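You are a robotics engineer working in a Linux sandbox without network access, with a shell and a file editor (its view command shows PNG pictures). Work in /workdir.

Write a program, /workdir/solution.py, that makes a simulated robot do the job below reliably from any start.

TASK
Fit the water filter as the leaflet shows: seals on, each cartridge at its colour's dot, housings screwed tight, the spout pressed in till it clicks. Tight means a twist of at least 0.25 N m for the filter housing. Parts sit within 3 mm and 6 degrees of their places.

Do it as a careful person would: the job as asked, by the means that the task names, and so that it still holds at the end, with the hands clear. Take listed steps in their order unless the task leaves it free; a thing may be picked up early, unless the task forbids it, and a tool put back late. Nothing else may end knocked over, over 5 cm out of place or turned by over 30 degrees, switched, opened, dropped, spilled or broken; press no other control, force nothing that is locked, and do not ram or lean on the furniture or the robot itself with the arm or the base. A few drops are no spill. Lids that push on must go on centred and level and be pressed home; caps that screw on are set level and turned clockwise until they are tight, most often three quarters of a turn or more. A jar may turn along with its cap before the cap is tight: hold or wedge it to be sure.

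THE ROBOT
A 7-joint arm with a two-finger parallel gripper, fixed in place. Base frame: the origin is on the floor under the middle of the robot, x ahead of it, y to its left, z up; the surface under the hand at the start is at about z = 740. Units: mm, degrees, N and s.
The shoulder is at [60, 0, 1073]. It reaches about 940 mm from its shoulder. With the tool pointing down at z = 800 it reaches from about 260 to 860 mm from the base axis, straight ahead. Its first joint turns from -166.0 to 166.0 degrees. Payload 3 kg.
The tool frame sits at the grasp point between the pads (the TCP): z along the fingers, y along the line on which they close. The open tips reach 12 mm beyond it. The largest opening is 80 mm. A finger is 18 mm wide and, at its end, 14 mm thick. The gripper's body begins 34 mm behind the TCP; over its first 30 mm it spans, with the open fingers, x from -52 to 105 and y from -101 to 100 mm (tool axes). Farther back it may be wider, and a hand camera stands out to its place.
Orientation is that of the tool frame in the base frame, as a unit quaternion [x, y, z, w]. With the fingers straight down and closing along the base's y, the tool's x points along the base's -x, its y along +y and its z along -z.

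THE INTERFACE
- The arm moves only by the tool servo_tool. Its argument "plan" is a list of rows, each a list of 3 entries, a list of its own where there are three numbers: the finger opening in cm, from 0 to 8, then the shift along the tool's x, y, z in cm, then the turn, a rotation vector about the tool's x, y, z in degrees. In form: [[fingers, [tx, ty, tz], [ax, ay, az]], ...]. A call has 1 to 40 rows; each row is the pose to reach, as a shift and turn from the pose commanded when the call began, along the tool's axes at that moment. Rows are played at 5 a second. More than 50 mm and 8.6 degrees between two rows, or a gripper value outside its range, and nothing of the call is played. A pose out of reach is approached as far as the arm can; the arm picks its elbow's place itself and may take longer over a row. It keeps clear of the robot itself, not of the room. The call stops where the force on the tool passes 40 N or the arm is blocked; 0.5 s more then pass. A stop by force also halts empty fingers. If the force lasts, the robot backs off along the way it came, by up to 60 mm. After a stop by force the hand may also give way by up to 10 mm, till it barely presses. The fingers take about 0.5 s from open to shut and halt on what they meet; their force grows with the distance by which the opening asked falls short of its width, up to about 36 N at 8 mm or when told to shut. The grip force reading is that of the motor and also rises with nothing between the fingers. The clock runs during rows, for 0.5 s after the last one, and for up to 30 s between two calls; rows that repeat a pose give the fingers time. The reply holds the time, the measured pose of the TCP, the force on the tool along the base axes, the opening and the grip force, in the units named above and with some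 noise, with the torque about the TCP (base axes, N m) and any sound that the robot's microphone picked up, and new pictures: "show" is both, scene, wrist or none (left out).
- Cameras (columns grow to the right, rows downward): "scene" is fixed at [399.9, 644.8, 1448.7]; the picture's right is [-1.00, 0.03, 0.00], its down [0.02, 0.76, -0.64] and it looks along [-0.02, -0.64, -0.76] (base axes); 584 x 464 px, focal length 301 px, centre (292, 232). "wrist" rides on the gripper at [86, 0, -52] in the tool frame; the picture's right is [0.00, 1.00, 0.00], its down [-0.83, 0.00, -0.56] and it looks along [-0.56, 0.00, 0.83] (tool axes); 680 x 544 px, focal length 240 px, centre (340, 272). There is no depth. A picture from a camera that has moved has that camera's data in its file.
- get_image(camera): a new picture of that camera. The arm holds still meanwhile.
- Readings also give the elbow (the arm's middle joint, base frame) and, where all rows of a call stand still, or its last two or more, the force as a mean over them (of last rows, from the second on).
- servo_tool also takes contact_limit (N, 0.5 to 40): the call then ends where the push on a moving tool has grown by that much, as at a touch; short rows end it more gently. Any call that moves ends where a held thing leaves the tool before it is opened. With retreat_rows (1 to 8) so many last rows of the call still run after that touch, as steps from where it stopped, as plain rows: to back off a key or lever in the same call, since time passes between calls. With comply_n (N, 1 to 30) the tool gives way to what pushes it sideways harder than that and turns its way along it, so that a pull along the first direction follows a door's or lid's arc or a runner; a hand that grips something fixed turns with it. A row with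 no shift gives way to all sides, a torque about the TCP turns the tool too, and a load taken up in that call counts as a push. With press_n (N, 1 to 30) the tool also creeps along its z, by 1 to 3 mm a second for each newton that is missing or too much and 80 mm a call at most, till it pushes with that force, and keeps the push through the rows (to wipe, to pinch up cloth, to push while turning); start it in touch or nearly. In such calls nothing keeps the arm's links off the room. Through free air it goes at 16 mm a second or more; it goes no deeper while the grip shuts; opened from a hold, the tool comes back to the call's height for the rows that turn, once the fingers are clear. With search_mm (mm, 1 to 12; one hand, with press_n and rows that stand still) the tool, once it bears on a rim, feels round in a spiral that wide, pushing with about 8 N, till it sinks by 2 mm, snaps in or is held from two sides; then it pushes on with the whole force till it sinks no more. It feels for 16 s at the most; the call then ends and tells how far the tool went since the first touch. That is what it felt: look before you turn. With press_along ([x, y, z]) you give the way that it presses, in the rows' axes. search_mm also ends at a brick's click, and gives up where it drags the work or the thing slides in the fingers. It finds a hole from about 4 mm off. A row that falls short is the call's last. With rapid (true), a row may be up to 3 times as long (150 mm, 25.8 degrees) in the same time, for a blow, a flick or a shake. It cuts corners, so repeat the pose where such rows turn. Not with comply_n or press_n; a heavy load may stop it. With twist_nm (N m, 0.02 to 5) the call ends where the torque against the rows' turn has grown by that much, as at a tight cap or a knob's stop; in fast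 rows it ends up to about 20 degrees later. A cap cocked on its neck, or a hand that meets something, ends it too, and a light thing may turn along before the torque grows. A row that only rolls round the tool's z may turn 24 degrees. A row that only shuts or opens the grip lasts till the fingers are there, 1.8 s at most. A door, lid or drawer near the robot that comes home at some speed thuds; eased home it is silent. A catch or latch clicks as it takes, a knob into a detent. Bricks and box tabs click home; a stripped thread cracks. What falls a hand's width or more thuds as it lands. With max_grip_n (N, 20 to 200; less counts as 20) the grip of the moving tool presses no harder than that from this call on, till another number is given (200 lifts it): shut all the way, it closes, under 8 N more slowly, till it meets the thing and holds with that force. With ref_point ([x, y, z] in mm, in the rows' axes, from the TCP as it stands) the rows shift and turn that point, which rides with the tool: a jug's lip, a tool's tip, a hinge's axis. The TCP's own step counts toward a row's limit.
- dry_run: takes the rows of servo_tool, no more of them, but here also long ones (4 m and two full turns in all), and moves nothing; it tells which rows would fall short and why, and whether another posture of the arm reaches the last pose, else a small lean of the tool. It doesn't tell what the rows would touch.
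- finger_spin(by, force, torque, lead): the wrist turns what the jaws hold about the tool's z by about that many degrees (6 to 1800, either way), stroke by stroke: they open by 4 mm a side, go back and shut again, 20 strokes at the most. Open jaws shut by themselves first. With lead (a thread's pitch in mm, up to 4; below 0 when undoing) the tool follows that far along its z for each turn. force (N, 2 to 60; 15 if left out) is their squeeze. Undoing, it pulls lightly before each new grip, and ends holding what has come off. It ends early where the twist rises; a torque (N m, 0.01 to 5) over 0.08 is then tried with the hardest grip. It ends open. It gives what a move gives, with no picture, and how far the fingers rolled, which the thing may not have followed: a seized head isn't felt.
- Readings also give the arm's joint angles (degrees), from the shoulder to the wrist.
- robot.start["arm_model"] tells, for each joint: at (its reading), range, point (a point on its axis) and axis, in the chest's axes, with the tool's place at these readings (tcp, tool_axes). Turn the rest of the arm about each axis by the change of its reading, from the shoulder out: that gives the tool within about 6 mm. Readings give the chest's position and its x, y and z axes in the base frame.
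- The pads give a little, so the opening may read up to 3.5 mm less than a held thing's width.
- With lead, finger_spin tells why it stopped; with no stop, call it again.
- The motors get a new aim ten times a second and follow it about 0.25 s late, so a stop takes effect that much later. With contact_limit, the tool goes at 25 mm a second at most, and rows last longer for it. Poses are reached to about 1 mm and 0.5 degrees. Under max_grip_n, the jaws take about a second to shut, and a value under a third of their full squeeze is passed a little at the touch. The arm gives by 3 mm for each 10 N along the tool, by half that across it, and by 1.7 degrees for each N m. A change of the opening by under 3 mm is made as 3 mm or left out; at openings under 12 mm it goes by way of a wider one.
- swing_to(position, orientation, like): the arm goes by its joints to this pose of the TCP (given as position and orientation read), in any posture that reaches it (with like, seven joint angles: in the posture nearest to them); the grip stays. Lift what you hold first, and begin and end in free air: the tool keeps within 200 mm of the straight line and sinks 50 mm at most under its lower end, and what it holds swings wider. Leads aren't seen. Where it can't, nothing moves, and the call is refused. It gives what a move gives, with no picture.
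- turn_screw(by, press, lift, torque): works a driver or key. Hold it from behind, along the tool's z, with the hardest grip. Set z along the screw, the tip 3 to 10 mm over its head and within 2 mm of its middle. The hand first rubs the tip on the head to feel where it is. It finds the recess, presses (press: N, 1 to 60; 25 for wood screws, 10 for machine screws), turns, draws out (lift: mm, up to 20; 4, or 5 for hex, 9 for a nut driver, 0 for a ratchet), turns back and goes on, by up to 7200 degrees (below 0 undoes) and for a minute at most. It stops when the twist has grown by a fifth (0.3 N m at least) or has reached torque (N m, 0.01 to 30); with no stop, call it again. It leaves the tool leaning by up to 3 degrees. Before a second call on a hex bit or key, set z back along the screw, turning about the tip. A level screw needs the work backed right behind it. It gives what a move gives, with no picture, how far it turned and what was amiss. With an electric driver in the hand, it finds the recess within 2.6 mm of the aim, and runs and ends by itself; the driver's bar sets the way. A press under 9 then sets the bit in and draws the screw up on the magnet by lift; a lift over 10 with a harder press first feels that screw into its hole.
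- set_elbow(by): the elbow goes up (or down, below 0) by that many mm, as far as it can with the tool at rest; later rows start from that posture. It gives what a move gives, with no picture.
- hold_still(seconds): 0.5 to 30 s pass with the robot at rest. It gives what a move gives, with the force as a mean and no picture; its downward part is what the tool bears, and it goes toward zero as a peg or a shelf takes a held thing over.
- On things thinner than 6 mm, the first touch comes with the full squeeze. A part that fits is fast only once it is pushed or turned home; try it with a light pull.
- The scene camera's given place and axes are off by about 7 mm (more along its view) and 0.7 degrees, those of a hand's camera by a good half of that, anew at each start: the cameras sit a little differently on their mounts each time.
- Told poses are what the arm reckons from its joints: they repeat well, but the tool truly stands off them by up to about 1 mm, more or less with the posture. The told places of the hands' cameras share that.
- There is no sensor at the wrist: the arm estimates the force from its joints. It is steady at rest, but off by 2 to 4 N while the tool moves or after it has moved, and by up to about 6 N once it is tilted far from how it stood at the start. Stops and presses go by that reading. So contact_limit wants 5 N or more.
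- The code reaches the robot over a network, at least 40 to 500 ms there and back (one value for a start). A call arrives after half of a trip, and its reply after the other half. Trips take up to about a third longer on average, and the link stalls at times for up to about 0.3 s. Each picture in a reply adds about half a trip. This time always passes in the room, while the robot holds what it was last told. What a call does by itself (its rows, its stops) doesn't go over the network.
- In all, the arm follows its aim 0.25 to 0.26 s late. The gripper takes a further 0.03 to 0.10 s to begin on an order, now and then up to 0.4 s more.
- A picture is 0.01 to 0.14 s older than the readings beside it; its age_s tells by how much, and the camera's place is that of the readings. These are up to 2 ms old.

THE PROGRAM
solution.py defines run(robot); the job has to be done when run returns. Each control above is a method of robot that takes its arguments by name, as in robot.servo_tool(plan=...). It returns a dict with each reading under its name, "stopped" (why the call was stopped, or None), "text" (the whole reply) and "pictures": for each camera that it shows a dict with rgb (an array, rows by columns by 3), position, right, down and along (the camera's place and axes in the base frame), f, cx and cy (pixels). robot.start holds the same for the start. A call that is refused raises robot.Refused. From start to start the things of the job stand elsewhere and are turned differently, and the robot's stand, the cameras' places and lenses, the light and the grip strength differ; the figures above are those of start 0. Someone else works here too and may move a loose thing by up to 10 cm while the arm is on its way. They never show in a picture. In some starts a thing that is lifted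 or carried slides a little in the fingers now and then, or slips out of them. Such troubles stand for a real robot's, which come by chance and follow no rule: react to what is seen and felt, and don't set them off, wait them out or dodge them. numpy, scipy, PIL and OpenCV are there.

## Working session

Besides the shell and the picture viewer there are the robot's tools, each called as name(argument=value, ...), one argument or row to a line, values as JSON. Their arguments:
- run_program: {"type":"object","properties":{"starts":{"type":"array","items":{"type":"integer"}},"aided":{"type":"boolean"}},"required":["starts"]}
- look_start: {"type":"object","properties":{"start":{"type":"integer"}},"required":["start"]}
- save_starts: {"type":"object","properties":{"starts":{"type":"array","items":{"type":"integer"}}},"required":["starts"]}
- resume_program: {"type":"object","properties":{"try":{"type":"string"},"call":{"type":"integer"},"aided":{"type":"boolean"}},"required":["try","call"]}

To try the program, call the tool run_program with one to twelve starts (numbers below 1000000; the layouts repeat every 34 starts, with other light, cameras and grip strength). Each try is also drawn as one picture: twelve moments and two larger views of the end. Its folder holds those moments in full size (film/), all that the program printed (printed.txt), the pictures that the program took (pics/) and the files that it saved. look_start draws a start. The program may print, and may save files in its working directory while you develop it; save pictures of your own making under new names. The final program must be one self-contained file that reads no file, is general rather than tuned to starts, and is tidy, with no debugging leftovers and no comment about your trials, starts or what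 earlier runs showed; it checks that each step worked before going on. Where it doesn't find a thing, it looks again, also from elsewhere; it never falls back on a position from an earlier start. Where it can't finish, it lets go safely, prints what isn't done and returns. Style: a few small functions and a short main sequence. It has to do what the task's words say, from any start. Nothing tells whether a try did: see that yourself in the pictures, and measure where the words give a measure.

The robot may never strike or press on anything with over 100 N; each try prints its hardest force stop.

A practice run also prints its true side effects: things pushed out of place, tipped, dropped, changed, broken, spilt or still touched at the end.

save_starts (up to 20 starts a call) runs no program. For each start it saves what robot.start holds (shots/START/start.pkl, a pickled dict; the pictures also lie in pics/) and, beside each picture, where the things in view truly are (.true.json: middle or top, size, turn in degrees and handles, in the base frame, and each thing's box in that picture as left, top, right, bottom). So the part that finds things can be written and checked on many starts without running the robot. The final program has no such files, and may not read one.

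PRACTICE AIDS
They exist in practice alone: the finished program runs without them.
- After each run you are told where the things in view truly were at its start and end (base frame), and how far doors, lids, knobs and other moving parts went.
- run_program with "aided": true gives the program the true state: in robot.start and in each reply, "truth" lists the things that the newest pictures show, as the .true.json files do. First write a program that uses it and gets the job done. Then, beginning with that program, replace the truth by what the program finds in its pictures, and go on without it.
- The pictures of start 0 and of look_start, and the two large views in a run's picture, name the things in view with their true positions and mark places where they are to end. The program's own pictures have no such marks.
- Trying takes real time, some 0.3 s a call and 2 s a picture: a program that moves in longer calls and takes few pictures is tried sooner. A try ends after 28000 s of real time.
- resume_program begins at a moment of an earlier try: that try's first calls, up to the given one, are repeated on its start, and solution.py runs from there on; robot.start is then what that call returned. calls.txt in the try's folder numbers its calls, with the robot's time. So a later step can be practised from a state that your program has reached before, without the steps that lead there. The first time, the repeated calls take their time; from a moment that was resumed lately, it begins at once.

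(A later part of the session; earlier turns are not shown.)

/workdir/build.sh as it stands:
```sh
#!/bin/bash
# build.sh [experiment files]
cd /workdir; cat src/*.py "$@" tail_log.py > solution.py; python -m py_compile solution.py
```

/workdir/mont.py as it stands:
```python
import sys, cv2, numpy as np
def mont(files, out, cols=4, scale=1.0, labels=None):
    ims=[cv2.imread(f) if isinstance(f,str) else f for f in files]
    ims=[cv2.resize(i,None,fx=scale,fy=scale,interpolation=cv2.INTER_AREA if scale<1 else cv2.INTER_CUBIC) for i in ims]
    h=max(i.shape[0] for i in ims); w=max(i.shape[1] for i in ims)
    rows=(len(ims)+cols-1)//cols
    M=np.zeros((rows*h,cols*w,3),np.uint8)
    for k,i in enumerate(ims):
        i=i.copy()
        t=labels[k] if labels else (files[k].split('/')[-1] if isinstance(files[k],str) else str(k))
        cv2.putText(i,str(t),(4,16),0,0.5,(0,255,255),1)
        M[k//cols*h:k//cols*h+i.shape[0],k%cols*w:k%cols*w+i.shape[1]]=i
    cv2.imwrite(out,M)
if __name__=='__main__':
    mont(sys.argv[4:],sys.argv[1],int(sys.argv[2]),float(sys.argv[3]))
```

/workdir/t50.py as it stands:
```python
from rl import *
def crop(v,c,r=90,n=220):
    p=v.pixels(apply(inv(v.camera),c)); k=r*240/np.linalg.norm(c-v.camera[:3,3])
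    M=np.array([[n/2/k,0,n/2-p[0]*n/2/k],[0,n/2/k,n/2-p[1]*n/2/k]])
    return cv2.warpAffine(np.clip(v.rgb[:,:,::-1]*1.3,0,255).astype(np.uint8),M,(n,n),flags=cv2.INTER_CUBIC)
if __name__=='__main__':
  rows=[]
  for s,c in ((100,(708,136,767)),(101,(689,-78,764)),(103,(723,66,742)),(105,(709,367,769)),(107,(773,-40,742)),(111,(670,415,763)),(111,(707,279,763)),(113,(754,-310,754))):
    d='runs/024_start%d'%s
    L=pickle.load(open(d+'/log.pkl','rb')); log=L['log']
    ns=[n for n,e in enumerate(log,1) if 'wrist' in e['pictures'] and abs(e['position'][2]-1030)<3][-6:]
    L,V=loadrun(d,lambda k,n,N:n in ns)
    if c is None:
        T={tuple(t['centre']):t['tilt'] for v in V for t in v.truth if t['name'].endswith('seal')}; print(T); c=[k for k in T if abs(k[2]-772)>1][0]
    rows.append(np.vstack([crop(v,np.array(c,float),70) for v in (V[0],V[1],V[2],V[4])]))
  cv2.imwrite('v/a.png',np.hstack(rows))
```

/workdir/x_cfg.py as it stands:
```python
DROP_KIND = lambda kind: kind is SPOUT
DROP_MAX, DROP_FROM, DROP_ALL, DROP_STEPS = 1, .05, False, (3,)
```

```bash
cd /workdir && cat src/g_act.py src/z_dev.py tail_log.py; ./build.sh x_cfg.py x_drop.py
```

```text
# ---------------------------------------------------------------- handling

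def close_on(arm, kind, tool):
    """Goes in to a pose and shuts the fingers there."""
    arm.opening = kind.opening
    arm.move(backed(tool, 45), contact_limit=12)
    arm.settle(backed(tool, 45))
    if not arm.feel(tool):
        arm.settle(tool)
    if distance(arm.tool, tool) > 4:
        raise Trouble(f"the hand met something on its way to the {kind.name}")
    arm.jaws(0, max_grip_n=kind.squeeze)
    if not kind.widths[0] < arm.width < kind.widths[1]:
        raise Trouble(f"the grip on the {kind.name} reads {arm.width} mm")


def look_closely(bench, part, grip):
    """Brings the open hand over a part. Gives the part's exact pose, and whether it was seen there."""
    arm, above = bench.arm, backed(part.pose @ grip, BACK)
    arm.opening = 80
    if part.kind is SPOUT and is_upright(part.pose):
        found = look_into(arm, bench.head if distance(part.pose, bench.head.pose @ SOCKET) < 40 else bench.of(STAND)[0])
        arm.hover(above)
        return found
    arm.hover(above)
    where, support = locate([arm.look()], part.kind, part.pose, any_edge=.3)
    print('   support', round(support, 2))  # DEV
    return where, support > (.4 if part.kind is SPOUT else .5)


def take(bench, part, grip):
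    """Picks a part up, unless a close look shows that it lies otherwise. Tells whether it did."""
    arm, kind, expected = bench.arm, part.kind, part.pose
    where, seen = look_closely(bench, part, grip)
    print('   take', kind.name, where[:3, 3], 'moved', where[:3, 3] - part.pose[:3, 3], TRUTH(arm, kind, where))  # DEV
    if not seen:
        raise Trouble(f"the {kind.name} is not where it was")
    part.pose = where
    if distance(where @ grip, expected @ grip) > 12 or where[:3, 2] @ expected[:3, 2] < .95:
        return False
    bench.misses.append(where @ grip)
    close_on(arm, kind, where @ grip)
    bench.misses.pop()
    bench.loose.remove(part)
    missed = inv(arm.tool) @ where @ grip
    centred = nudge(missed[:3, 3] * (kind is not SEAL, 0, 1), turn_of(missed) * (0, 1, 0))
    bench.held, bench.origin = Thing(kind, centred @ inv(grip)), where
    arm.move(raised(arm.tool, kind.rise))
    return True


def carry(bench, goal):
    """Takes the held part to a pose of the tool, no higher than it has to."""
    arm = bench.arm
    room = Room(bench.things(), arm.width)
    for height in range(TABLE, CLEAR + 100, 15):
        way = arm.arc(arm.aloft(arm.tool, height), arm.aloft(goal, height))
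        if way and all(room(row, bench.held) > 12 for a, b in zip(way, way[1:]) for row in between(a, b, 15, 5)):
            print('   carry at', height)  # DEV
            return arm.move(*way, goal)
    raise Trouble("there is no free way for the part")


def measure_held(arm, held):
    """Looks at how a cartridge or a housing sits in the fingers. A slide is believed only if it suits clearly better."""
    def slid(numbers):
        return nudge(numbers[:3], numbers[3:]) @ held.pose

    def attempt(play, *reaches):
        return fit(views, held.kind, lambda x, view: inv(view.camera) @ view.tool @ slid(x),
                   np.array([play, .7, play, .7, play, 1]), (*reaches, 4, 2, 1.5), any_edge=.3)

    views = [arm.look()]
    near = attempt(1)
    far = max(attempt(6, 12, 7), attempt(6, 30, 30, 20, 12, 7), key=lambda found: found[1])
    numbers, support = far if far[1] > max(.55, near[1] + .1) else near
    print('   held', numbers, round(near[1], 2), round(far[1], 2), TRUTH(arm, held.kind, arm.tool @ slid(numbers)))  # DEV
    held.pose = slid(numbers)


def lower(bench, goal):
    """Carries the held part over a pose and sets it down there. If it bears on a rim, it is tried a little aside."""
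    arm, held, kind = bench.arm, bench.held, bench.held.kind
    carry(bench, raised(goal, kind.rise) @ inv(held.pose))
    for along, across in ((0, 0), (2, 0), (-2, 0), (0, 2), (0, -2), (4, 0), (-4, 0)):
        if kind in CANS:
            measure_held(arm, held)
        if kind is SPOUT: arm.look()  # DEV
        tool = goal @ inv(held.pose)
        tool[:3, 3] += apply(pose(spin=bearing(tool[:3, 1])), (across, along, 0))
        arm.settle(raised(tool, kind.rise))
        arm.feel(raised(tool, -4))
        short = (arm.tool - tool)[2, 3]
        print('   lowered', (arm.tool - tool)[:3, 3], arm.reply['force'], TRUTH(arm, kind, arm.tool @ held.pose))  # DEV
        if arm.width < kind.widths[0]:
            raise Trouble(f"the {kind.name} slipped out of the fingers")
        if short < kind.slack:
            return
        arm.move(raised(arm.tool, kind.rise - short))
    raise Trouble(f"the {kind.name} does not go down to its place")


def release(bench):
    arm = bench.arm
    arm.jaws(min(80, arm.width + 16))
    bench.held = None
    arm.move(backed(arm.tool, BACK))


def push_clear(bench, parts):
    """Pushes one of the parts that lie hemmed in into the open. Tells whether there was a way to."""
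    arm, ways = bench.arm, [way for part in parts if part.kind is not SEAL and not is_upright(part.pose) for way in pushes(bench, part)]
    if ways:
        cost, first, last = min(ways, key=lambda way: way[0])
        print('   push', cost, first[:3, 3], last[:3, 3], lean_of(first))  # DEV
        arm.opening = 0
        arm.hover(backed(first, BACK))
        arm.move(first, last, contact_limit=12)
        arm.move(backed(between(last, first, 10)[0], BACK))
        arm.opening = 80
        arm.rise()
        bench.look_over()
    return bool(ways)


def bring(bench, kind, seats=()):
    """Sets a part of a kind down at one of the seats, after what other moves that takes. The fingers stay shut.

    Without seats, it stands all parts of the kind upright.
    """
    for _ in range(12):
        parts = [part for part in bench.of(kind) if seats or not is_upright(part.pose)]
        if not parts and seats:
            raise Trouble(f"no {kind.name} was found")
        if not parts:
            return
        parts.sort(key=lambda part: lean_of(part.pose) + (inv(bench.head.pose) @ part.pose)[0, 3] / 10)
        move = first_move(bench, moves(bench, parts, seats))
        if not move and push_clear(bench, parts):
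            continue
        move = move or first_move(bench, clearing_moves(bench, parts))
        if not move:
            break
        part, grip, goal = move
        if not take(bench, part, grip):
            continue
        lower(bench, goal)
        if any(goal is seat for seat in seats):
            return
        release(bench)
        bench.loose.append(Thing(part.kind, goal))
        if part.kind not in CANS:
            bench.look_over()
    raise Trouble(f"there is no way to take the {kind.name}")


def let_go(bench):
    """Frees the hand and takes it up. What it still holds goes back to where it was, or is eased down on the spot."""
    arm = bench.arm
    arm.play([arm.tool] * 5)
    if bench.held and arm.width > bench.held.kind.widths[0]:
        try:
            arm.move(raised(arm.tool, 20))
            lower(bench, bench.origin)
        except Trouble:
            arm.feel(raised(arm.tool, TABLE + 12 - arm.tool[2, 3]))
    if arm.opening < 80:
        release(bench)
    arm.opening = 80
    arm.rise()


# ---------------------------------------------------------------- the steps

def over(arm, seat, height):
    """A handy pose for the tool, pointing down over a seat."""
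    return downward(apply(seat, (0, 0, height)), arm.bearing(seat) + 45)


def inspect(bench, kind, seat):
    """Looks whether a part is at its seat at all, and whether it is home there."""
    sway = 8 if kind is SEAL else 1
    where, support = refine([bench.arm.look()], kind, seat, (.7, .7, 5, sway, sway, 0), reaches=(10, 6, 3, 2, 1.5), any_edge=.3)
    print('   inspect', kind.name, (where - seat)[:3, 3], round(lean_of(where), 1), round(support, 2), TRUTH(bench.arm, kind, seat))  # DEV
    return support > .5, support > .5 and distance(where, seat) < 2.5 and lean_of(where) < 4.5 + sway / 2


def is_there(bench, kind, seat):
    """Whether a part has come to its seat before; that is looked into only after a mishap."""
    if not bench.mishap:
        return False
    bench.arm.hover(over(bench.arm, seat, 110))
    return inspect(bench, kind, seat)[0]


def put_seal(bench, kind, seat):
    """Lets a seal drop round its boss and, if it hangs, works it down with the finger tips."""
    arm = bench.arm
    if not is_there(bench, kind, seat):
        bring(bench, kind, spun(raised(seat, 17)))
        arm.opening = 12
        arm.play([nudge((*(arm.tool - seat)[:2, 3] / 8, 1)) @ arm.tool] * 4)
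        bench.held = None
        arm.move(raised(arm.tool, 25))
        arm.opening = 80
        arm.move(backed(arm.tool, 50))
    for spin in (0, 60, -60):
        there, home = inspect(bench, kind, seat)
        if home or not there:
            return home
        tool = over(arm, seat, 14) @ pose(spin=spin)
        arm.opening = 47
        arm.hover(raised(tool, 45))
        arm.settle(raised(tool, 45))
        arm.feel(tool)
        print('   pushed', (arm.tool - tool)[:3, 3], TRUTH(arm, kind, seat))  # DEV
        if distance(arm.tool, tool) > 2.5:
            arm.press(8, [arm.tool @ pose(spin=turn) for turn in (0, 10, 20, 10, 0, -10, -20, -10, 0)])
        print('   pressed', (arm.tool - tool)[:3, 3], TRUTH(arm, kind, seat))  # DEV
        release(bench)
    return inspect(bench, kind, seat)[1]


def put_cartridge(bench, kind, seat):
    """Sets a cartridge on its pin. The housings are stood up first, as fitted parts would leave no room for that."""
    if all(thing.kind is SEAL for thing in bench.fitted):
        bring(bench, HOUSING)
    if not is_there(bench, kind, seat):
        bring(bench, kind, spun(seat))
        release(bench)
    return inspect(bench, kind, seat)[1]


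def put_housing(bench, kind, seat):
    """Sets a housing on its thread and screws it down till it is tight."""
    arm = bench.arm
    if not is_there(bench, kind, seat):
        bring(bench, kind, spun(raised(seat, 6)))
    if bench.held and lean_of(arm.tool) < 177:
        release(bench)
    if not bench.held:
        arm.hover(over(arm, seat, 95))
        close_on(arm, kind, over(arm, seat, 45))
    bench.held = None
    tight = any("torque" in (arm.call("finger_spin", by=400, force=20, torque=.4, lead=3) or "") for _ in range(4))
    arm.opening = 72
    arm.move(backed(arm.tool, BACK))
    return tight and inspect(bench, kind, seat)[1]


def put_spout(bench, kind, seat):
    """Puts the spout in its socket and presses ever harder till it clicks."""
    arm = bench.arm
    bring(bench, kind, [seat])
    for force in (15, 20, 25, 30, None):
        if force:
            arm.press(force)
        else:
            arm.play(between(arm.tool, raised(arm.tool, -8), .4))
        print('   press', force, arm.tool[:3, 3], arm.reply.get('heard'), arm.reply['force'], TRUTH(arm, kind, seat))  # DEV
        if arm.reply.get("heard"):
            release(bench)
            return True
    return False


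def steps(bench):
    """The leaflet's steps, each a list of jobs: what does the job, the kind of part and its seat."""
    head = bench.head.pose
    pins = [head @ pin for pin in PINS]
    return [[(put_seal, SEAL, raised(pin, 32)) for pin in pins],
            [(put_cartridge, CARTRIDGES[tint], raised(pin, 81)) for pin, tint in zip(pins, bench.dots)],
            [(put_housing, HOUSING, raised(pin, 85)) for pin in pins],
            [(put_spout, SPOUT, head @ SOCKET @ pose((0, 0, 30), -90))]]


def work_through(bench, jobs):
    """Does the jobs of a step. After a failure it looks over the table anew, and that job waits till last."""
    for attempt, shift in enumerate((0, 0, 8, -8, 16, -16) * 2):
        try:
            if attempt:
                let_go(bench)
                bench.look_over(shift)
            while jobs:
                put, kind, seat = jobs[0]
                print(f'[{len(_LOG)}]', kind.name)  # DEV
                if not put(bench, kind, seat):
                    raise Trouble(f"the {kind.name} is not home")
                bench.fitted.append(Thing(kind, seat))
                jobs.pop(0)
            return
        except Trouble as trouble:
            print(f"A try failed: {trouble}")
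            bench.arm.look()  # DEV
            bench.mishap = True
            jobs.append(jobs.pop(0))
    raise Trouble("too many tries failed")


def survey(arm):
    """What is on the table, looked for anew if the head is not made out."""
    for _ in range(2):
        with suppress(Trouble):
            return Bench(arm)
    return Bench(arm)


def run(robot):
    arm, bench, left = Arm(robot), None, ["seals", "cartridges", "housings", "spout"]
    try:
        bench = survey(arm)
        _STATE.update(head=bench.head.pose, mount=arm.mount)  # DEV
        for jobs in steps(bench):
            work_through(bench, jobs)
            left.pop(0)
    except Trouble as trouble:
        print(f"Not done: {', '.join(left)} ({trouble})")
    if bench:
        with suppress(Trouble):
            let_go(bench)




def TRUTH(arm, kind, where):  # DEV
    c = apply(where, (28, 0, 71.3)) if kind is SPOUT else where[:3, 3]  # DEV
    ts = [t for t in arm.reply.get('truth') or [] if t['name'].endswith(kind.name)]  # DEV
    if not ts: return ''  # DEV
    t = min(ts, key=lambda t: norm(c - t['centre']))  # DEV
    return 'T%s tilt %s/%.0f' % ((t['centre'] - c).round(1), t['tilt'], lean_of(where)) + (' yaw %.1f' % ((t['yaw'] - 90 - bearing(where[:3, 0]) + 180) % 360 - 180) if kind is SPOUT else '')  # DEV

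# ======== dev logging
import pickle as _pk, traceback as _tb, time as _time
np.set_printoptions(precision=2,suppress=True,linewidth=170)
_LOG=[]; _STATE={}
import builtins as _bi
def print(*a,**k):
    with open('dbg.txt','a') as f: _bi.print(*a,file=f)
    if not str(a[0]).startswith((' ','[','calib')): _bi.print(*[str(x)[-300:] for x in a])
class _Proxy:
    def __init__(s,r): s._r=r; s.start=r.start; s.Refused=r.Refused
    def __getattr__(s,n):
        f=getattr(s._r,n)
        def g(**k):
            try: r=f(**k)
            except s._r.Refused as e:
                print('REFUSED',n,e); raise
            e={a:b for a,b in r.items() if a!='pictures'}; e['call']=n; e['args']=k
            e['pictures']={c:{a:b for a,b in p.items() if a!='rgb'} for c,p in r.get('pictures',{}).items()}
            _LOG.append(e)
            if r.get('stopped') or r.get('heard'): print('   #%d'%len(_LOG),n,np.array(r.get('position')),r.get('width'),str(r.get('stopped'))[:90],r.get('heard') or '')
            return r
        return g
_main=globals().get('experiment') or run
def run(robot):
    try: _main(_Proxy(robot))
    except Exception: print('CRASH',_tb.format_exc())
    _pk.dump({'log':_LOG,'state':_STATE,'start':{a:b for a,b in robot.start.items() if a!='pictures'}},open('log.pkl','wb'))
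```

run_program(
  starts=[0,1,2,3,5,6,7,8],
  aided=true,
)

```text
start 0: the program ran to its end; ended at 433 s after 221 calls; force stops 0; side effects: none; picture: runs/028_start0/film.png
truly, at the start (base frame, mm): black seal middle [727.0, 327.0, 754.0], turned -81.0 degrees; white cartridge middle [641.0, 460.0, 775.0], turned 84.0 degrees; black seal middle [739.0, 247.0, 754.0], turned -81.0 degrees; black cartridge middle [596.0, 398.0, 775.0], turned 103.0 degrees; black seal middle [751.0, 168.0, 754.0], turned -81.0 degrees; orange cartridge middle [423.0, 302.0, 775.0], turned -91.0 degrees; filter housing middle [455.0, -57.0, 767.0], turned 119.0 degrees; filter housing middle [633.0, -210.0, 767.0], turned -90.0 degrees; filter housing middle [710.0, -90.0, 767.0], turned -6.0 degrees; spout middle [774.0, 0.0, 818.0], turned 1.0 degrees
truly, at the end (base frame, mm): black seal middle [727.0, 327.0, 754.0], turned -81.0 degrees; white cartridge middle [641.0, 460.0, 775.0], turned 84.0 degrees; black seal middle [739.0, 247.0, 754.0], turned -81.0 degrees; black cartridge middle [596.0, 398.0, 775.0], turned 103.0 degrees; black seal middle [751.0, 168.0, 754.0], turned -81.0 degrees; orange cartridge middle [423.0, 302.0, 775.0], turned -91.0 degrees; filter housing middle [455.0, -57.0, 767.0], turned 119.0 degrees; filter housing middle [633.0, -210.0, 767.0], turned -90.0 degrees; filter housing middle [710.0, -90.0, 767.0], turned -6.0 degrees; spout middle [610.0, 35.0, 841.0], turned -90.0 degrees; spout stand middle [772.0, 28.0, 754.0], turned -89.0 degrees; seal rest middle [739.0, 247.0, 746.0], turned -81.0 degrees; leaflet middle [927.0, 157.0, 873.0], turned -92.0 degrees
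A try failed: dropped
all done; drops 1

start 1: the program ran to its end; ended at 425 s after 190 calls; force stops 0; side effects: none; picture: runs/028_start1/film.png
truly, at the start (base frame, mm): black seal middle [787.0, 219.0, 754.0], turned -94.0 degrees; white cartridge middle [539.0, 395.0, 775.0], turned -154.0 degrees; black seal middle [781.0, 140.0, 754.0], turned -94.0 degrees; black cartridge middle [722.0, 303.0, 775.0], turned 169.0 degrees; black seal middle [775.0, 60.0, 754.0], turned -94.0 degrees; orange cartridge middle [433.0, 203.0, 775.0], turned -19.0 degrees; filter housing middle [441.0, -174.0, 767.0], turned -173.0 degrees; filter housing middle [532.0, -344.0, 767.0], turned -10.0 degrees; filter housing middle [677.0, -261.0, 767.0], turned -85.0 degrees; spout middle [760.0, -146.0, 818.0], turned 18.0 degrees
truly, at the end (base frame, mm): black seal middle [787.0, 219.0, 754.0], turned -94.0 degrees; white cartridge middle [539.0, 395.0, 775.0], turned -154.0 degrees; black seal middle [781.0, 140.0, 754.0], turned -94.0 degrees; black cartridge middle [722.0, 303.0, 775.0], turned 169.0 degrees; black seal middle [775.0, 60.0, 754.0], turned -94.0 degrees; orange cartridge middle [433.0, 203.0, 775.0], turned -19.0 degrees; filter housing middle [441.0, -174.0, 767.0], turned -173.0 degrees; filter housing middle [518.0, -435.0, 767.0], turned 87.0 degrees; filter housing middle [442.0, -308.0, 767.0], turned -165.0 degrees; spout middle [610.0, -64.0, 841.0], turned -91.0 degrees; spout stand middle [748.0, -119.0, 754.0], turned -76.0 degrees; seal rest middle [781.0, 140.0, 746.0], turned -94.0 degrees; leaflet middle [932.0, 29.0, 873.0], turned -90.0 degrees
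A try failed: dropped
all done; drops 1

start 2: the program ran to its end; ended at 1275 s after 562 calls; force stops 0; side effects: none; picture: runs/028_start2/film.png
truly, at the start (base frame, mm): black seal middle [833.0, -225.0, 754.0], turned -132.0 degrees; white cartridge middle [845.0, -34.0, 775.0], turned 66.0 degrees; black seal middle [779.0, -285.0, 754.0], turned -132.0 degrees; black cartridge middle [911.0, -83.0, 775.0], turned 88.0 degrees; black seal middle [726.0, -344.0, 754.0], turned -132.0 degrees; orange cartridge middle [680.0, -45.0, 775.0], turned 5.0 degrees; filter housing middle [447.0, -280.0, 767.0], turned 57.0 degrees; filter housing middle [419.0, -447.0, 790.0], turned -145.0 degrees; filter housing middle [526.0, -542.0, 767.0], turned 67.0 degrees; spout middle [608.0, -432.0, 818.0], turned -60.0 degrees
truly, at the end (base frame, mm): black seal middle [833.0, -225.0, 754.0], turned -132.0 degrees; white cartridge middle [845.0, -34.0, 775.0], turned 66.0 degrees; black seal middle [779.0, -285.0, 754.0], turned -132.0 degrees; black cartridge middle [911.0, -83.0, 775.0], turned 88.0 degrees; black seal middle [726.0, -344.0, 754.0], turned -132.0 degrees; orange cartridge middle [680.0, -45.0, 775.0], turned 5.0 degrees; filter housing middle [416.0, -260.0, 767.0], turned 145.0 degrees; filter housing middle [479.0, -416.0, 767.0], turned -59.0 degrees; filter housing middle [526.0, -542.0, 767.0], turned 67.0 degrees; spout middle [562.0, -300.0, 841.0], turned -136.0 degrees; spout stand middle [635.0, -417.0, 754.0], turned -152.0 degrees; seal rest middle [779.0, -285.0, 746.0], turned -132.0 degrees; leaflet middle [872.0, -435.0, 873.0], turned -136.0 degrees
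A try failed: dropped
A try failed: the hand met something on its way to the spout
all done; drops 1

start 3: the program ran to its end; ended at 1044 s after 452 calls; force stops 0; side effects: none; picture: runs/028_start3/film.png
truly, at the start (base frame, mm): black seal middle [749.0, 404.0, 754.0], turned -90.0 degrees; white cartridge middle [566.0, 543.0, 775.0], turned -131.0 degrees; black seal middle [749.0, 324.0, 754.0], turned -90.0 degrees; black cartridge middle [724.0, 496.0, 775.0], turned 178.0 degrees; black seal middle [749.0, 244.0, 754.0], turned -90.0 degrees; orange cartridge middle [504.0, 444.0, 775.0], turned 180.0 degrees; filter housing middle [487.0, 85.0, 767.0], turned -4.0 degrees; filter housing middle [563.0, -40.0, 767.0], turned -168.0 degrees; filter housing middle [690.0, 16.0, 767.0], turned 84.0 degrees; spout middle [750.0, 95.0, 818.0], turned -4.0 degrees
truly, at the end (base frame, mm): black seal middle [749.0, 404.0, 754.0], turned -90.0 degrees; white cartridge middle [566.0, 543.0, 775.0], turned -131.0 degrees; black seal middle [749.0, 324.0, 754.0], turned -90.0 degrees; black cartridge middle [724.0, 496.0, 775.0], turned 178.0 degrees; black seal middle [749.0, 244.0, 754.0], turned -90.0 degrees; orange cartridge middle [504.0, 444.0, 775.0], turned 180.0 degrees; filter housing middle [487.0, 85.0, 767.0], turned -4.0 degrees; filter housing middle [563.0, -40.0, 767.0], turned -168.0 degrees; filter housing middle [770.0, 7.0, 767.0], turned -7.0 degrees; spout middle [610.0, 136.0, 841.0], turned -91.0 degrees; spout stand middle [752.0, 125.0, 754.0], turned -94.0 degrees; seal rest middle [749.0, 324.0, 746.0], turned -90.0 degrees; leaflet middle [917.0, 226.0, 873.0], turned -89.0 degrees
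A try failed: dropped
A try failed: there is no way to take the spout
A try failed: there is no way to take the spout
A try failed: there is no way to take the spout
all done; drops 1

start 5: the program ran to its end; ended at 548 s after 272 calls; force stops 0; side effects: none; picture: runs/028_start5/film.png
truly, at the start (base frame, mm): black seal middle [822.0, 184.0, 754.0], turned -90.0 degrees; white cartridge middle [705.0, 335.0, 775.0], turned -96.0 degrees; black seal middle [822.0, 104.0, 754.0], turned -90.0 degrees; black cartridge middle [577.0, 238.0, 775.0], turned -109.0 degrees; black seal middle [822.0, 24.0, 754.0], turned -90.0 degrees; orange cartridge middle [518.0, 158.0, 775.0], turned 160.0 degrees; filter housing middle [553.0, -242.0, 767.0], turned 40.0 degrees; filter housing middle [769.0, -383.0, 767.0], turned -15.0 degrees; filter housing middle [768.0, -263.0, 767.0], turned 48.0 degrees; spout middle [802.0, -145.0, 818.0], turned 7.0 degrees
truly, at the end (base frame, mm): black seal middle [822.0, 184.0, 754.0], turned -90.0 degrees; white cartridge middle [705.0, 335.0, 775.0], turned -96.0 degrees; black seal middle [822.0, 104.0, 754.0], turned -90.0 degrees; black cartridge middle [577.0, 238.0, 775.0], turned -109.0 degrees; black seal middle [822.0, 24.0, 754.0], turned -90.0 degrees; orange cartridge middle [518.0, 158.0, 775.0], turned 160.0 degrees; filter housing middle [553.0, -242.0, 767.0], turned 40.0 degrees; filter housing middle [769.0, -383.0, 767.0], turned -15.0 degrees; filter housing middle [768.0, -263.0, 767.0], turned 48.0 degrees; spout middle [660.0, -115.0, 841.0], turned -90.0 degrees; spout stand middle [798.0, -116.0, 754.0], turned -83.0 degrees; leaflet middle [976.0, -31.0, 873.0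], turned -92.0 degrees; seal rest middle [822.0, 104.0, 746.0], turned -90.0 degrees
A try failed: dropped
A try failed: stopped in row 5: the held thing left the tool; the commanded pose is now the measured one
all done; drops 1

start 6: the program ran to its end; ended at 1489 s after 621 calls; force stops 0; side effects: none; picture: runs/028_start6/film.png
truly, at the start (base frame, mm): black seal middle [757.0, 302.0, 754.0], turned -102.0 degrees; white cartridge middle [584.0, 498.0, 775.0], turned -155.0 degrees; black seal middle [740.0, 223.0, 754.0], turned -102.0 degrees; black cartridge middle [650.0, 447.0, 775.0], turned 179.0 degrees; black seal middle [724.0, 145.0, 754.0], turned -102.0 degrees; orange cartridge middle [575.0, 337.0, 775.0], turned 25.0 degrees; filter housing middle [557.0, -144.0, 767.0], turned -14.0 degrees; filter housing middle [676.0, -221.0, 767.0], turned 76.0 degrees; filter housing middle [688.0, -94.0, 790.0], turned -92.0 degrees; spout middle [752.0, -34.0, 818.0], turned 11.0 degrees
truly, at the end (base frame, mm): black seal middle [757.0, 302.0, 754.0], turned -102.0 degrees; white cartridge middle [584.0, 498.0, 775.0], turned -155.0 degrees; black seal middle [740.0, 223.0, 754.0], turned -102.0 degrees; black cartridge middle [650.0, 447.0, 775.0], turned 179.0 degrees; black seal middle [720.0, 151.0, 754.0], turned -111.0 degrees; orange cartridge middle [575.0, 337.0, 775.0], turned 25.0 degrees; filter housing middle [557.0, -144.0, 767.0], turned -14.0 degrees; filter housing middle [676.0, -221.0, 767.0], turned 76.0 degrees; filter housing middle [356.0, -313.0, 767.0], turned -62.0 degrees; spout middle [490.0, -330.0, 763.0], turned -94.0 degrees; spout stand middle [422.0, -347.0, 771.0],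 turned -32.0 degrees
A try failed: dropped
A try failed: the grip on the spout reads 0.0 mm
A try failed: the spout is not where it was
A try failed: the spout is not where it was
A try failed: the spout is not where it was
A try failed: the spout is not where it was
A try failed: the spout is not where it was
A try failed: the spout is not where it was
A try failed: the spout is not where it was
A try failed: the spout is not where it was
REFUSED swing_to it found no way there; nothing moved
A try failed: the spout is not where it was
A try failed: the spout is not where it was
FAILED too many tries failed

start 7: the program ran to its end; ended at 718 s after 373 calls; force stops 0; side effects: none; picture: runs/028_start7/film.png
truly, at the start (base frame, mm): black seal middle [767.0, 298.0, 754.0], turned -92.0 degrees; white cartridge middle [534.0, 446.0, 775.0], turned 46.0 degrees; black seal middle [764.0, 218.0, 754.0], turned -92.0 degrees; black cartridge middle [723.0, 416.0, 775.0], turned 145.0 degrees; black seal middle [761.0, 138.0, 754.0], turned -92.0 degrees; orange cartridge middle [526.0, 284.0, 775.0], turned -122.0 degrees; filter housing middle [485.0, -67.0, 767.0], turned 179.0 degrees; filter housing middle [614.0, -190.0, 767.0], turned 172.0 degrees; filter housing middle [827.0, -165.0, 767.0], turned -17.0 degrees; spout middle [714.0, -3.0, 818.0], turned -22.0 degrees
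truly, at the end (base frame, mm): black seal middle [767.0, 298.0, 754.0], turned -92.0 degrees; white cartridge middle [534.0, 446.0, 775.0], turned 46.0 degrees; black seal middle [764.0, 218.0, 754.0], turned -92.0 degrees; black cartridge middle [723.0, 416.0, 775.0], turned 145.0 degrees; black seal middle [761.0, 138.0, 754.0], turned -92.0 degrees; orange cartridge middle [526.0, 284.0, 775.0], turned -122.0 degrees; filter housing middle [485.0, -67.0, 767.0], turned 179.0 degrees; filter housing middle [614.0, -190.0, 767.0], turned 172.0 degrees; filter housing middle [827.0, -165.0, 767.0], turned -17.0 degrees; spout middle [610.0, 35.0, 841.0], turned -90.0 degrees; spout stand middle [723.0, 23.0, 754.0], turned -114.0 degrees; seal rest middle [764.0, 218.0, 746.0], turned -92.0 degrees; leaflet middle [919.0, 126.0, 873.0], turned -93.0 degrees
A try failed: dropped
A try failed: the hand met something on its way to the spout
A try failed: the spout does not go down to its place
all done; drops 1

start 8: the program ran to its end; ended at 434 s after 216 calls; force stops 0; side effects: none; picture: runs/028_start8/film.png
truly, at the start (base frame, mm): black seal middle [748.0, 299.0, 754.0], turned -97.0 degrees; white cartridge middle [542.0, 508.0, 775.0], turned 145.0 degrees; black seal middle [739.0, 220.0, 754.0], turned -97.0 degrees; black cartridge middle [620.0, 422.0, 775.0], turned -149.0 degrees; black seal middle [730.0, 140.0, 754.0], turned -97.0 degrees; orange cartridge middle [456.0, 389.0, 775.0], turned 96.0 degrees; filter housing middle [568.0, -56.0, 767.0], turned -149.0 degrees; filter housing middle [575.0, -205.0, 767.0], turned -78.0 degrees; filter housing middle [764.0, -182.0, 767.0], turned 93.0 degrees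; spout middle [751.0, -15.0, 818.0], turned 12.0 degrees
truly, at the end (base frame, mm): black seal middle [748.0, 299.0, 754.0], turned -97.0 degrees; white cartridge middle [542.0, 508.0, 775.0], turned 145.0 degrees; black seal middle [739.0, 220.0, 754.0], turned -97.0 degrees; black cartridge middle [620.0, 422.0, 775.0], turned -149.0 degrees; black seal middle [730.0, 140.0, 754.0], turned -97.0 degrees; orange cartridge middle [456.0, 389.0, 775.0], turned 96.0 degrees; filter housing middle [585.0, -83.0, 767.0], turned -70.0 degrees; filter housing middle [601.0, -202.0, 767.0], turned 9.0 degrees; filter housing middle [764.0, -182.0, 767.0], turned 93.0 degrees; spout middle [610.0, 36.0, 841.0], turned -91.0 degrees; spout stand middle [751.0, 11.0, 754.0], turned -85.0 degrees; seal rest middle [739.0, 220.0, 746.0], turned -97.0 degrees; leaflet middle [928.0, 161.0, 873.0], turned -91.0 degrees
A try failed: dropped
all done; drops 1
```

```bash
cd /workdir && cut -c1-260 runs/028_start6/dbg.txt | head -70; cat t52.py
```

```text
calib [ 3.04  5.68  0.1  -3.65  0.2   0.2  -0.72 -0.13 -0.11] 0.82
   spout in spout stand 0.73 0.0 T[ 1.  -0.2  0.4] tilt 1/1 yaw 2.0
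   loose [('sea', -34, 102, 0, 0), ('spo', 195, 108, 0, 0), ('sea', -32, 102, 14, 0), ('sea', 46, 85, 14, 0), ('sea', -110, 118, 14, 0), ('hou', 334, -81, 27, 91), ('hou', 285, 50, 50, 0), ('hou', 411, 38, 27, 91), ('whi', -307, -53, 35, 0), ('bla', -256, 12, 
[33] spout
   choose spo 7 1/0/101 0/0/357
   spout in spout stand 0.76 0.0 T[ 1.1 -0.4  0.4] tilt 1/1 yaw 1.4
   take spout [745.96  -4.4  747.  ] moved [-0.44  0.12  0.  ] T[ 1.1 -0.4  0.4] tilt 1/1 yaw 1.4
   carry at 920
   DROPPED [((213, 35, 11), 91)]
A try failed: dropped
   spout in spout stand 0.25 0.75 T[-49.5   0.2 -66.6] tilt 91/1 yaw 17.0
   spout in filter head 0.42 0.95 T[ 41.1 -30.6 -90.3] tilt 91/0 yaw -23.0
   loose [('sea', -33, 101, 0, 0), ('spo', 195, 108, 0, 0), ('sea', -111, 118, 13, 2), ('sea', -33, 102, 14, 0), ('sea', 46, 85, 14, 0), ('hou', 333, -81, 27, 91), ('hou', 411, 38, 27, 91), ('hou', 288, 53, 50, 0), ('whi', -307, -53, 35, 0), ('bla', -256, 12, 
[87] spout
   choose spo 80 35/0/35 35/0/84
   support 0.45
   take spout [736.87  21.51 760.  ] moved [-0.87  0.26  0.  ] T[-0.3 -1.  -1.8] tilt 91/90 yaw 90.4
A try failed: the grip on the spout reads 0.0 mm
   spout in spout stand 0.29 0.77 T[-55.4 -17.3 -69.6] tilt 93/1 yaw 163.5
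   spout in filter head 0.42 0.95 T[ 31.  -27.1 -93.3] tilt 93/0 yaw 83.0
   loose [('sea', -33, 102, 0, 0), ('spo', 195, 109, 0, 0), ('sea', -33, 102, 14, 0), ('sea', -111, 118, 13, 1), ('sea', 45, 85, 14, 0), ('hou', 333, -81, 27, 91), ('hou', 291, 53, 50, 0), ('hou', 411, 38, 27, 91), ('whi', -308, -53, 35, 0), ('bla', -256, 12, 
[137] spout
   choose hou 0 0/0/40 0/0/40
   support 0.82
   take housing [ 691.6  -100.05  790.  ] moved [-0.1   0.32  0.  ] T[-0.6 -0.9  0. ] tilt 0/0
   carry at 740
   held [-0.35  0.59  0.75  0.19  0.45 -0.04] 0.81 0.8 T[-0.1 -0.6  0.6] tilt 0/1
   #155 servo_tool [ 428.2 -309.3  828.9] 51.8 stopped in row 13: the force on the tool changed by as much as was asked; the commanded po 
   lowered [ 0.35 -0.07 -0.75] [-0.6, -0.1, 1.5] T[-0.7 -0.2  0.8] tilt 0/0
   choose spo 82 38/0/253 55/1/93
   support 0.56
   take spout [715.91  36.15 751.6 ] moved [ 0.62 -0.97  0.  ] T[-0.4 -0.4  0.1] tilt 93/93 yaw -179.1
   carry at 905
   #175 servo_tool [749.8 -13.9 841.3] 7.9 stopped in row 10: the force on the tool changed by as much as was asked; the commanded po 
   lowered [ 0.54  0.07 -0.3 ] [-0.7, 1.5, 1.7] T[ 0.  -0.5  0.6] tilt 1/1 yaw -0.6
   spout in filter head 0.14 0.95 T[104.5  84.6 -83.3] tilt 97/0 yaw 100.0
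   loose [('sea', -33, 101, 0, 0), ('sea', -33, 101, 14, 0), ('sea', -111, 118, 13, 1), ('sea', 38, 81, 14, 0), ('hou', 333, -81, 27, 91), ('hou', 411, 38, 27, 91), ('whi', -307, -53, 35, 0), ('bla', -256, 12, 35, 0), ('ora', -147, -63, 35, 0), ('spo', 136, 10
   choose spo 71 19/0/79 19/0/72
   support 0.46
   take spout [742.27  53.85 760.  ] moved [ 3.  -0.7  0. ] T[0.8 0.8 5.2] tilt 97/90 yaw 112.9
   carry at 845
   lowered [-0.31 -0.21 -3.95] [-1.1, 1.3, 0.1] T[-2.  -1.2  5.5] tilt 96/90 yaw 111.3
   spout in filter head 0.11 0.95 T[-143.4 -337.5  -78.3] tilt 104/0 yaw -84.0
   loose [('sea', -34, 101, 0, 0), ('sea', -111, 118, 13, 2), ('sea', -33, 102, 14, 0), ('sea', 39, 81, 14, 0), ('hou', 333, -81, 27, 91), ('hou', 502, -282, 27, 91), ('hou', 410, 38, 27, 91), ('whi', -307, -53, 35, 0), ('bla', -256, 12, 35, 0), ('ora', -147, 
   choose spo 1 0/0/73 0/0/68
   support 0.32
   take spout [ 414.6  -355.95  765.25] moved [-2.74  1.38  0.  ] T[2.6 2.9 3.5] tilt 104/99 yaw -134.3
A try failed: the spout is not where it was
   spout in filter head 0.13 0.95 T[-143.8 -337.4  -78.3] tilt 104/0 yaw -85.0
   loose [('sea', -33, 101, 0, 0), ('sea', -111, 118, 13, 2), ('sea', -33, 101, 14, 0), ('sea', 39, 81, 14, 0), ('hou', 334, -81, 27, 91), ('hou', 502, -282, 27, 91), ('hou', 411, 38, 27, 91), ('whi', -307, -53, 35, 0), ('bla', -256, 12, 35, 0), ('ora', -147, 
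[303] spout
   choose spo 12 0/0/70 0/0/70
   support 0.36
   take spout [ 413.22 -349.96  759.95] moved [ 0.01 -2.4   0.  ] T[2.8 0.4 5.2] tilt 104/97 yaw -131.5
A try failed: the spout is not where it was
   spout in filter head 0.13 0.95 T[-164.3 -388.   -78.3] tilt 104/0 yaw 121.0
   loose [('sea', -33, 101, 0, 0), ('sea', -111, 118, 13, 1), ('sea', -33, 102, 14, 0), ('sea', 39, 81, 14, 0), ('hou', 333, -81, 27, 91), ('hou', 411, 38, 27, 91), ('hou', 503, -282, 27, 91), ('whi', -308, -53, 35, 0), ('bla', -256, 12, 35, 0), ('ora', -147, 
[342] spout
   choose spo 1 0/0/79 0/0/68
   support 0.23
   take spout [ 419.85 -365.48  752.99] moved [-1.99  3.59  0.  ] T[-0.2  5.2  8.9] tilt 104/94 yaw -139.1
A try failed: the spout is not where it was
   spout in filter head 0.13 0.95 T[-143.4 -337.5  -78.3] tilt 104/0 yaw -84.0
   loose [('sea', -34, 102, 0, 0), ('sea', -33, 102, 14, 0), ('sea', -111, 118, 13, 1), ('sea', 39, 81, 14, 0), ('hou', 502, -282, 27, 91), ('hou', 334, -81, 27, 91), ('hou', 410, 38, 27, 91), ('whi', -308, -53, 35, 0), ('bla', -256, 12, 35, 0), ('ora', -147, 
[381] spout
   choose spo 1 0/0/80 0/0/67
   support 0.33
   take spout [ 419.8  -360.76  756.17] moved [-1.7   8.28  4.57] T[-1.1  2.9  9.7] tilt 104/96 yaw -137.6
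A try failed: the spout is not where it was
   spout in filter head 0.14 0.95 T[-164.3 -388.   -78.3] tilt 104/0 yaw 121.0
from t50 import *
import sys
d=sys.argv[1]; a,b=int(sys.argv[2]),int(sys.argv[3]); c=np.array(eval(sys.argv[4]),float)
L,V=loadrun(d,lambda k,n,N:a<=n<=b)
H=L['state']['head']
for n,e in enumerate(L['log'],1):
    if a<=n<=b:
        t=toolof(e); T=[(apply(inv(H),x['centre']).round().astype(int).tolist(),x['tilt']) for x in e.get('truth') or [] if x['name'].endswith(sys.argv[5] if len(sys.argv)>5 else 'seal') and norm(x['centre']-c)<60]
        print(n,e['call'][:5],apply(inv(H),t[:3,3]).round(1),'z',(inv(H)@t)[:3,2].round(2),'y',(inv(H)@t)[:2,1].round(2),e['force'],e['width'],T,(e['stopped'] or '')[:20])
cv2.imwrite('v/a.png',np.hstack([crop(v,c,60,400) for v in V[-3:]]))
```

View /workdir/runs/028_start6/film.png

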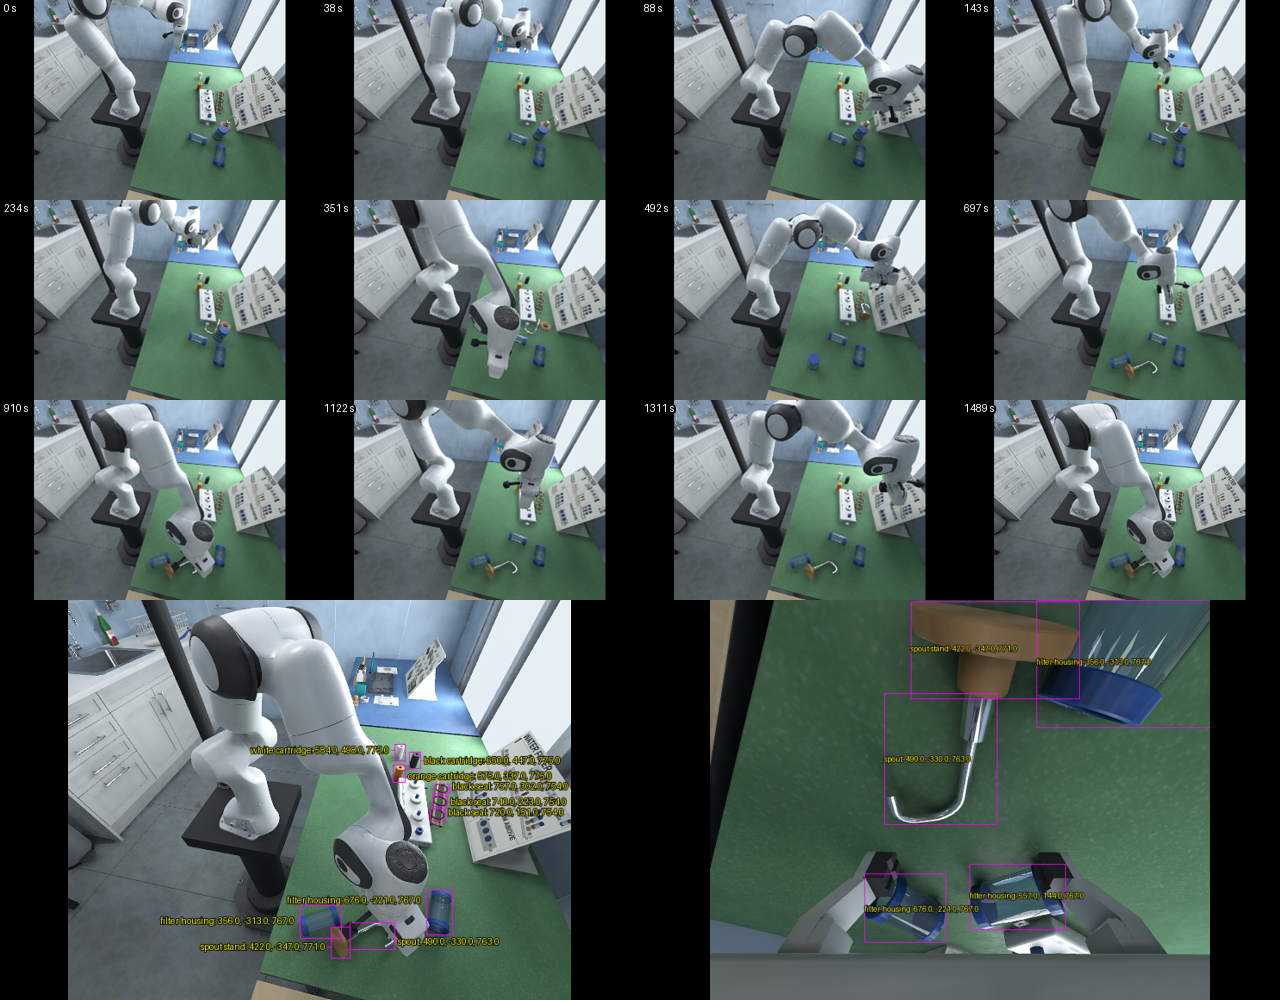

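```bash
cd /workdir && export OMP_NUM_THREADS=1 OPENBLAS_NUM_THREADS=1; cat rl.py t50.py; python t52.py runs/028_start6 170 184 "(750,0,800)" spout | cut -c1-220
```

```text
"""dev: load a run's views"""
import glob,time,sys,pickle,json,os
exec(''.join(open(f).read() for f in sorted(glob.glob('/workdir/src/*.py'))))
import dev
from mont import mont
np.set_printoptions(precision=2,suppress=True,linewidth=170)
def toolof(e): return nudge(e['position'],Rotation.from_quat(e['orientation']).as_rotvec(degrees=True))
def loadrun(d,sel=None,mount=True):
    L=pickle.load(open(d+'/log.pkl','rb')); fs=[f for f in sorted(glob.glob(d+'/pics/*_wrist.png')) if not f.endswith('/000_wrist.png')]
    es=[(n+1,e) for n,e in enumerate(L['log']) if 'wrist' in e['pictures']]; V=[]
    fs=fs[len(fs)-len(es):]
    for k,((n,e),f) in enumerate(zip(es,fs)):
        if sel is not None and not sel(k,n,len(es)): continue
        p=dict(e['pictures']['wrist']); p['rgb']=cv2.imread(f)[:,:,::-1].copy()
        v=View(p,toolof(e),e['width']); v.truth=e.get('truth'); v.n=n; v.file=f
        if mount and 'mount' in L['state']: v.remount(L['state']['mount'])
        V.append(v)
    return L,V
def draw(v,items,s=1,gain=1.3,box=None):
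    x0,y0,x1,y1=box or (0,0,680,544)
    im=cv2.resize(np.clip(v.rgb[:,:,::-1]*gain*(.7+.3*v.free[...,None]),0,255).astype(np.uint8)[y0:y1,x0:x1],None,fx=s,fy=s,interpolation=cv2.INTER_CUBIC if s>1 else cv2.INTER_AREA)
    for shape,w in items:
        for P,t in shape.pieces:
            h=cv2.convexHull(((v.pixels(apply(inv(v.camera)@w,P))-(x0,y0))*s-.5).astype(np.float32))
            cv2.polylines(im,[np.round(h*16).astype(np.int32)],True,(0,0,255),1,cv2.LINE_AA,4)
    return im
from rl import *
def crop(v,c,r=90,n=220):
    p=v.pixels(apply(inv(v.camera),c)); k=r*240/np.linalg.norm(c-v.camera[:3,3])
    M=np.array([[n/2/k,0,n/2-p[0]*n/2/k],[0,n/2/k,n/2-p[1]*n/2/k]])
    return cv2.warpAffine(np.clip(v.rgb[:,:,::-1]*1.3,0,255).astype(np.uint8),M,(n,n),flags=cv2.INTER_CUBIC)
if __name__=='__main__':
  rows=[]
  for s,c in ((100,(708,136,767)),(101,(689,-78,764)),(103,(723,66,742)),(105,(709,367,769)),(107,(773,-40,742)),(111,(670,415,763)),(111,(707,279,763)),(113,(754,-310,754))):
    d='runs/024_start%d'%s
    L=pickle.load(open(d+'/log.pkl','rb')); log=L['log']
    ns=[n for n,e in enumerate(log,1) if 'wrist' in e['pictures'] and abs(e['position'][2]-1030)<3][-6:]
    L,V=loadrun(d,lambda k,n,N:n in ns)
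    if c is None:
        T={tuple(t['centre']):t['tilt'] for v in V for t in v.truth if t['name'].endswith('seal')}; print(T); c=[k for k in T if abs(k[2]-772)>1][0]
    rows.append(np.vstack([crop(v,np.array(c,float),70) for v in (V[0],V[1],V[2],V[4])]))
  cv2.imwrite('v/a.png',np.hstack(rows))
170 servo [204.1 112.3 136.7] z [-0.82 -0.04 -0.57] y [ 0.03 -1.  ] [-0.2, 2.1, 1.6] 7.9 [] 
171 servo [204.9 112.2 136.5] z [-0.82 -0.04 -0.57] y [ 0.03 -1.  ] [-0.6, 1.8, 1.1] 7.9 [([194, 139, 113], 0)] 
172 servo [203.9 110.7 136.5] z [-0.82 -0.03 -0.57] y [ 0.02 -1.  ] [-0.7, 1.0, 1.6] 7.9 [([193, 138, 113], 0)] 
173 servo [203.7 110.7 136.3] z [-0.82 -0.03 -0.57] y [ 0.02 -1.  ] [-0.8, 1.0, 2.1] 7.9 [([193, 138, 113], 1)] 
174 servo [204.4 111.  137.2] z [-0.82 -0.04 -0.58] y [ 0.03 -1.  ] [-0.4, 0.7, 1.6] 7.9 [([194, 138, 113], 1)] 
175 servo [204.1 111.6 101.3] z [-0.82 -0.03 -0.57] y [ 0.03 -1.  ] [-0.7, 1.5, 1.7] 7.9 [([194, 139, 78], 1)] stopped in row 10: t
176 servo [204.1 111.6 101.3] z [-0.82 -0.03 -0.57] y [ 0.03 -1.  ] [-0.5, 1.3, 1.4] 23.8 [([194, 139, 78], 1)] 
177 servo [265.2 113.9 143.8] z [-0.82 -0.03 -0.57] y [ 0.03 -1.  ] [-1.2, 0.5, 1.1] 23.8 [([194, 139, 78], 1)] 
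178 swing [-315.7  -93.1  290. ] z [-0.22  0.21 -0.95] y [0.69 0.72] [0.0, -0.9, 0.3] 23.8 [] 
179 servo [-315.5  -92.9  289.8] z [-0.22  0.21 -0.95] y [0.69 0.72] [0.0, -1.0, 0.4] 23.8 [] 
180 swing [-26.6  87.2 290.4] z [-0.09  0.29 -0.95] y [0.95 0.31] [-0.6, -0.3, -0.1] 23.8 [] 
181 servo [-28.7  86.7 290. ] z [-0.09  0.29 -0.95] y [0.95 0.31] [0.0, -0.6, -0.1] 23.8 [] 
182 swing [381.6  95.1 289.8] z [ 0.08  0.3  -0.95] y [ 0.96 -0.27] [-0.9, 0.0, -1.5] 23.8 [] 
183 servo [380.5  95.  289.9] z [ 0.08  0.3  -0.95] y [ 0.96 -0.27] [-0.7, -0.2, -1.5] 23.8 [] 
184 swing [ 318.1 -126.   290.2] z [ 0. -0. -1.] y [-0.96  0.27] [0.4, -0.2, -0.1] 23.8 [] 
```

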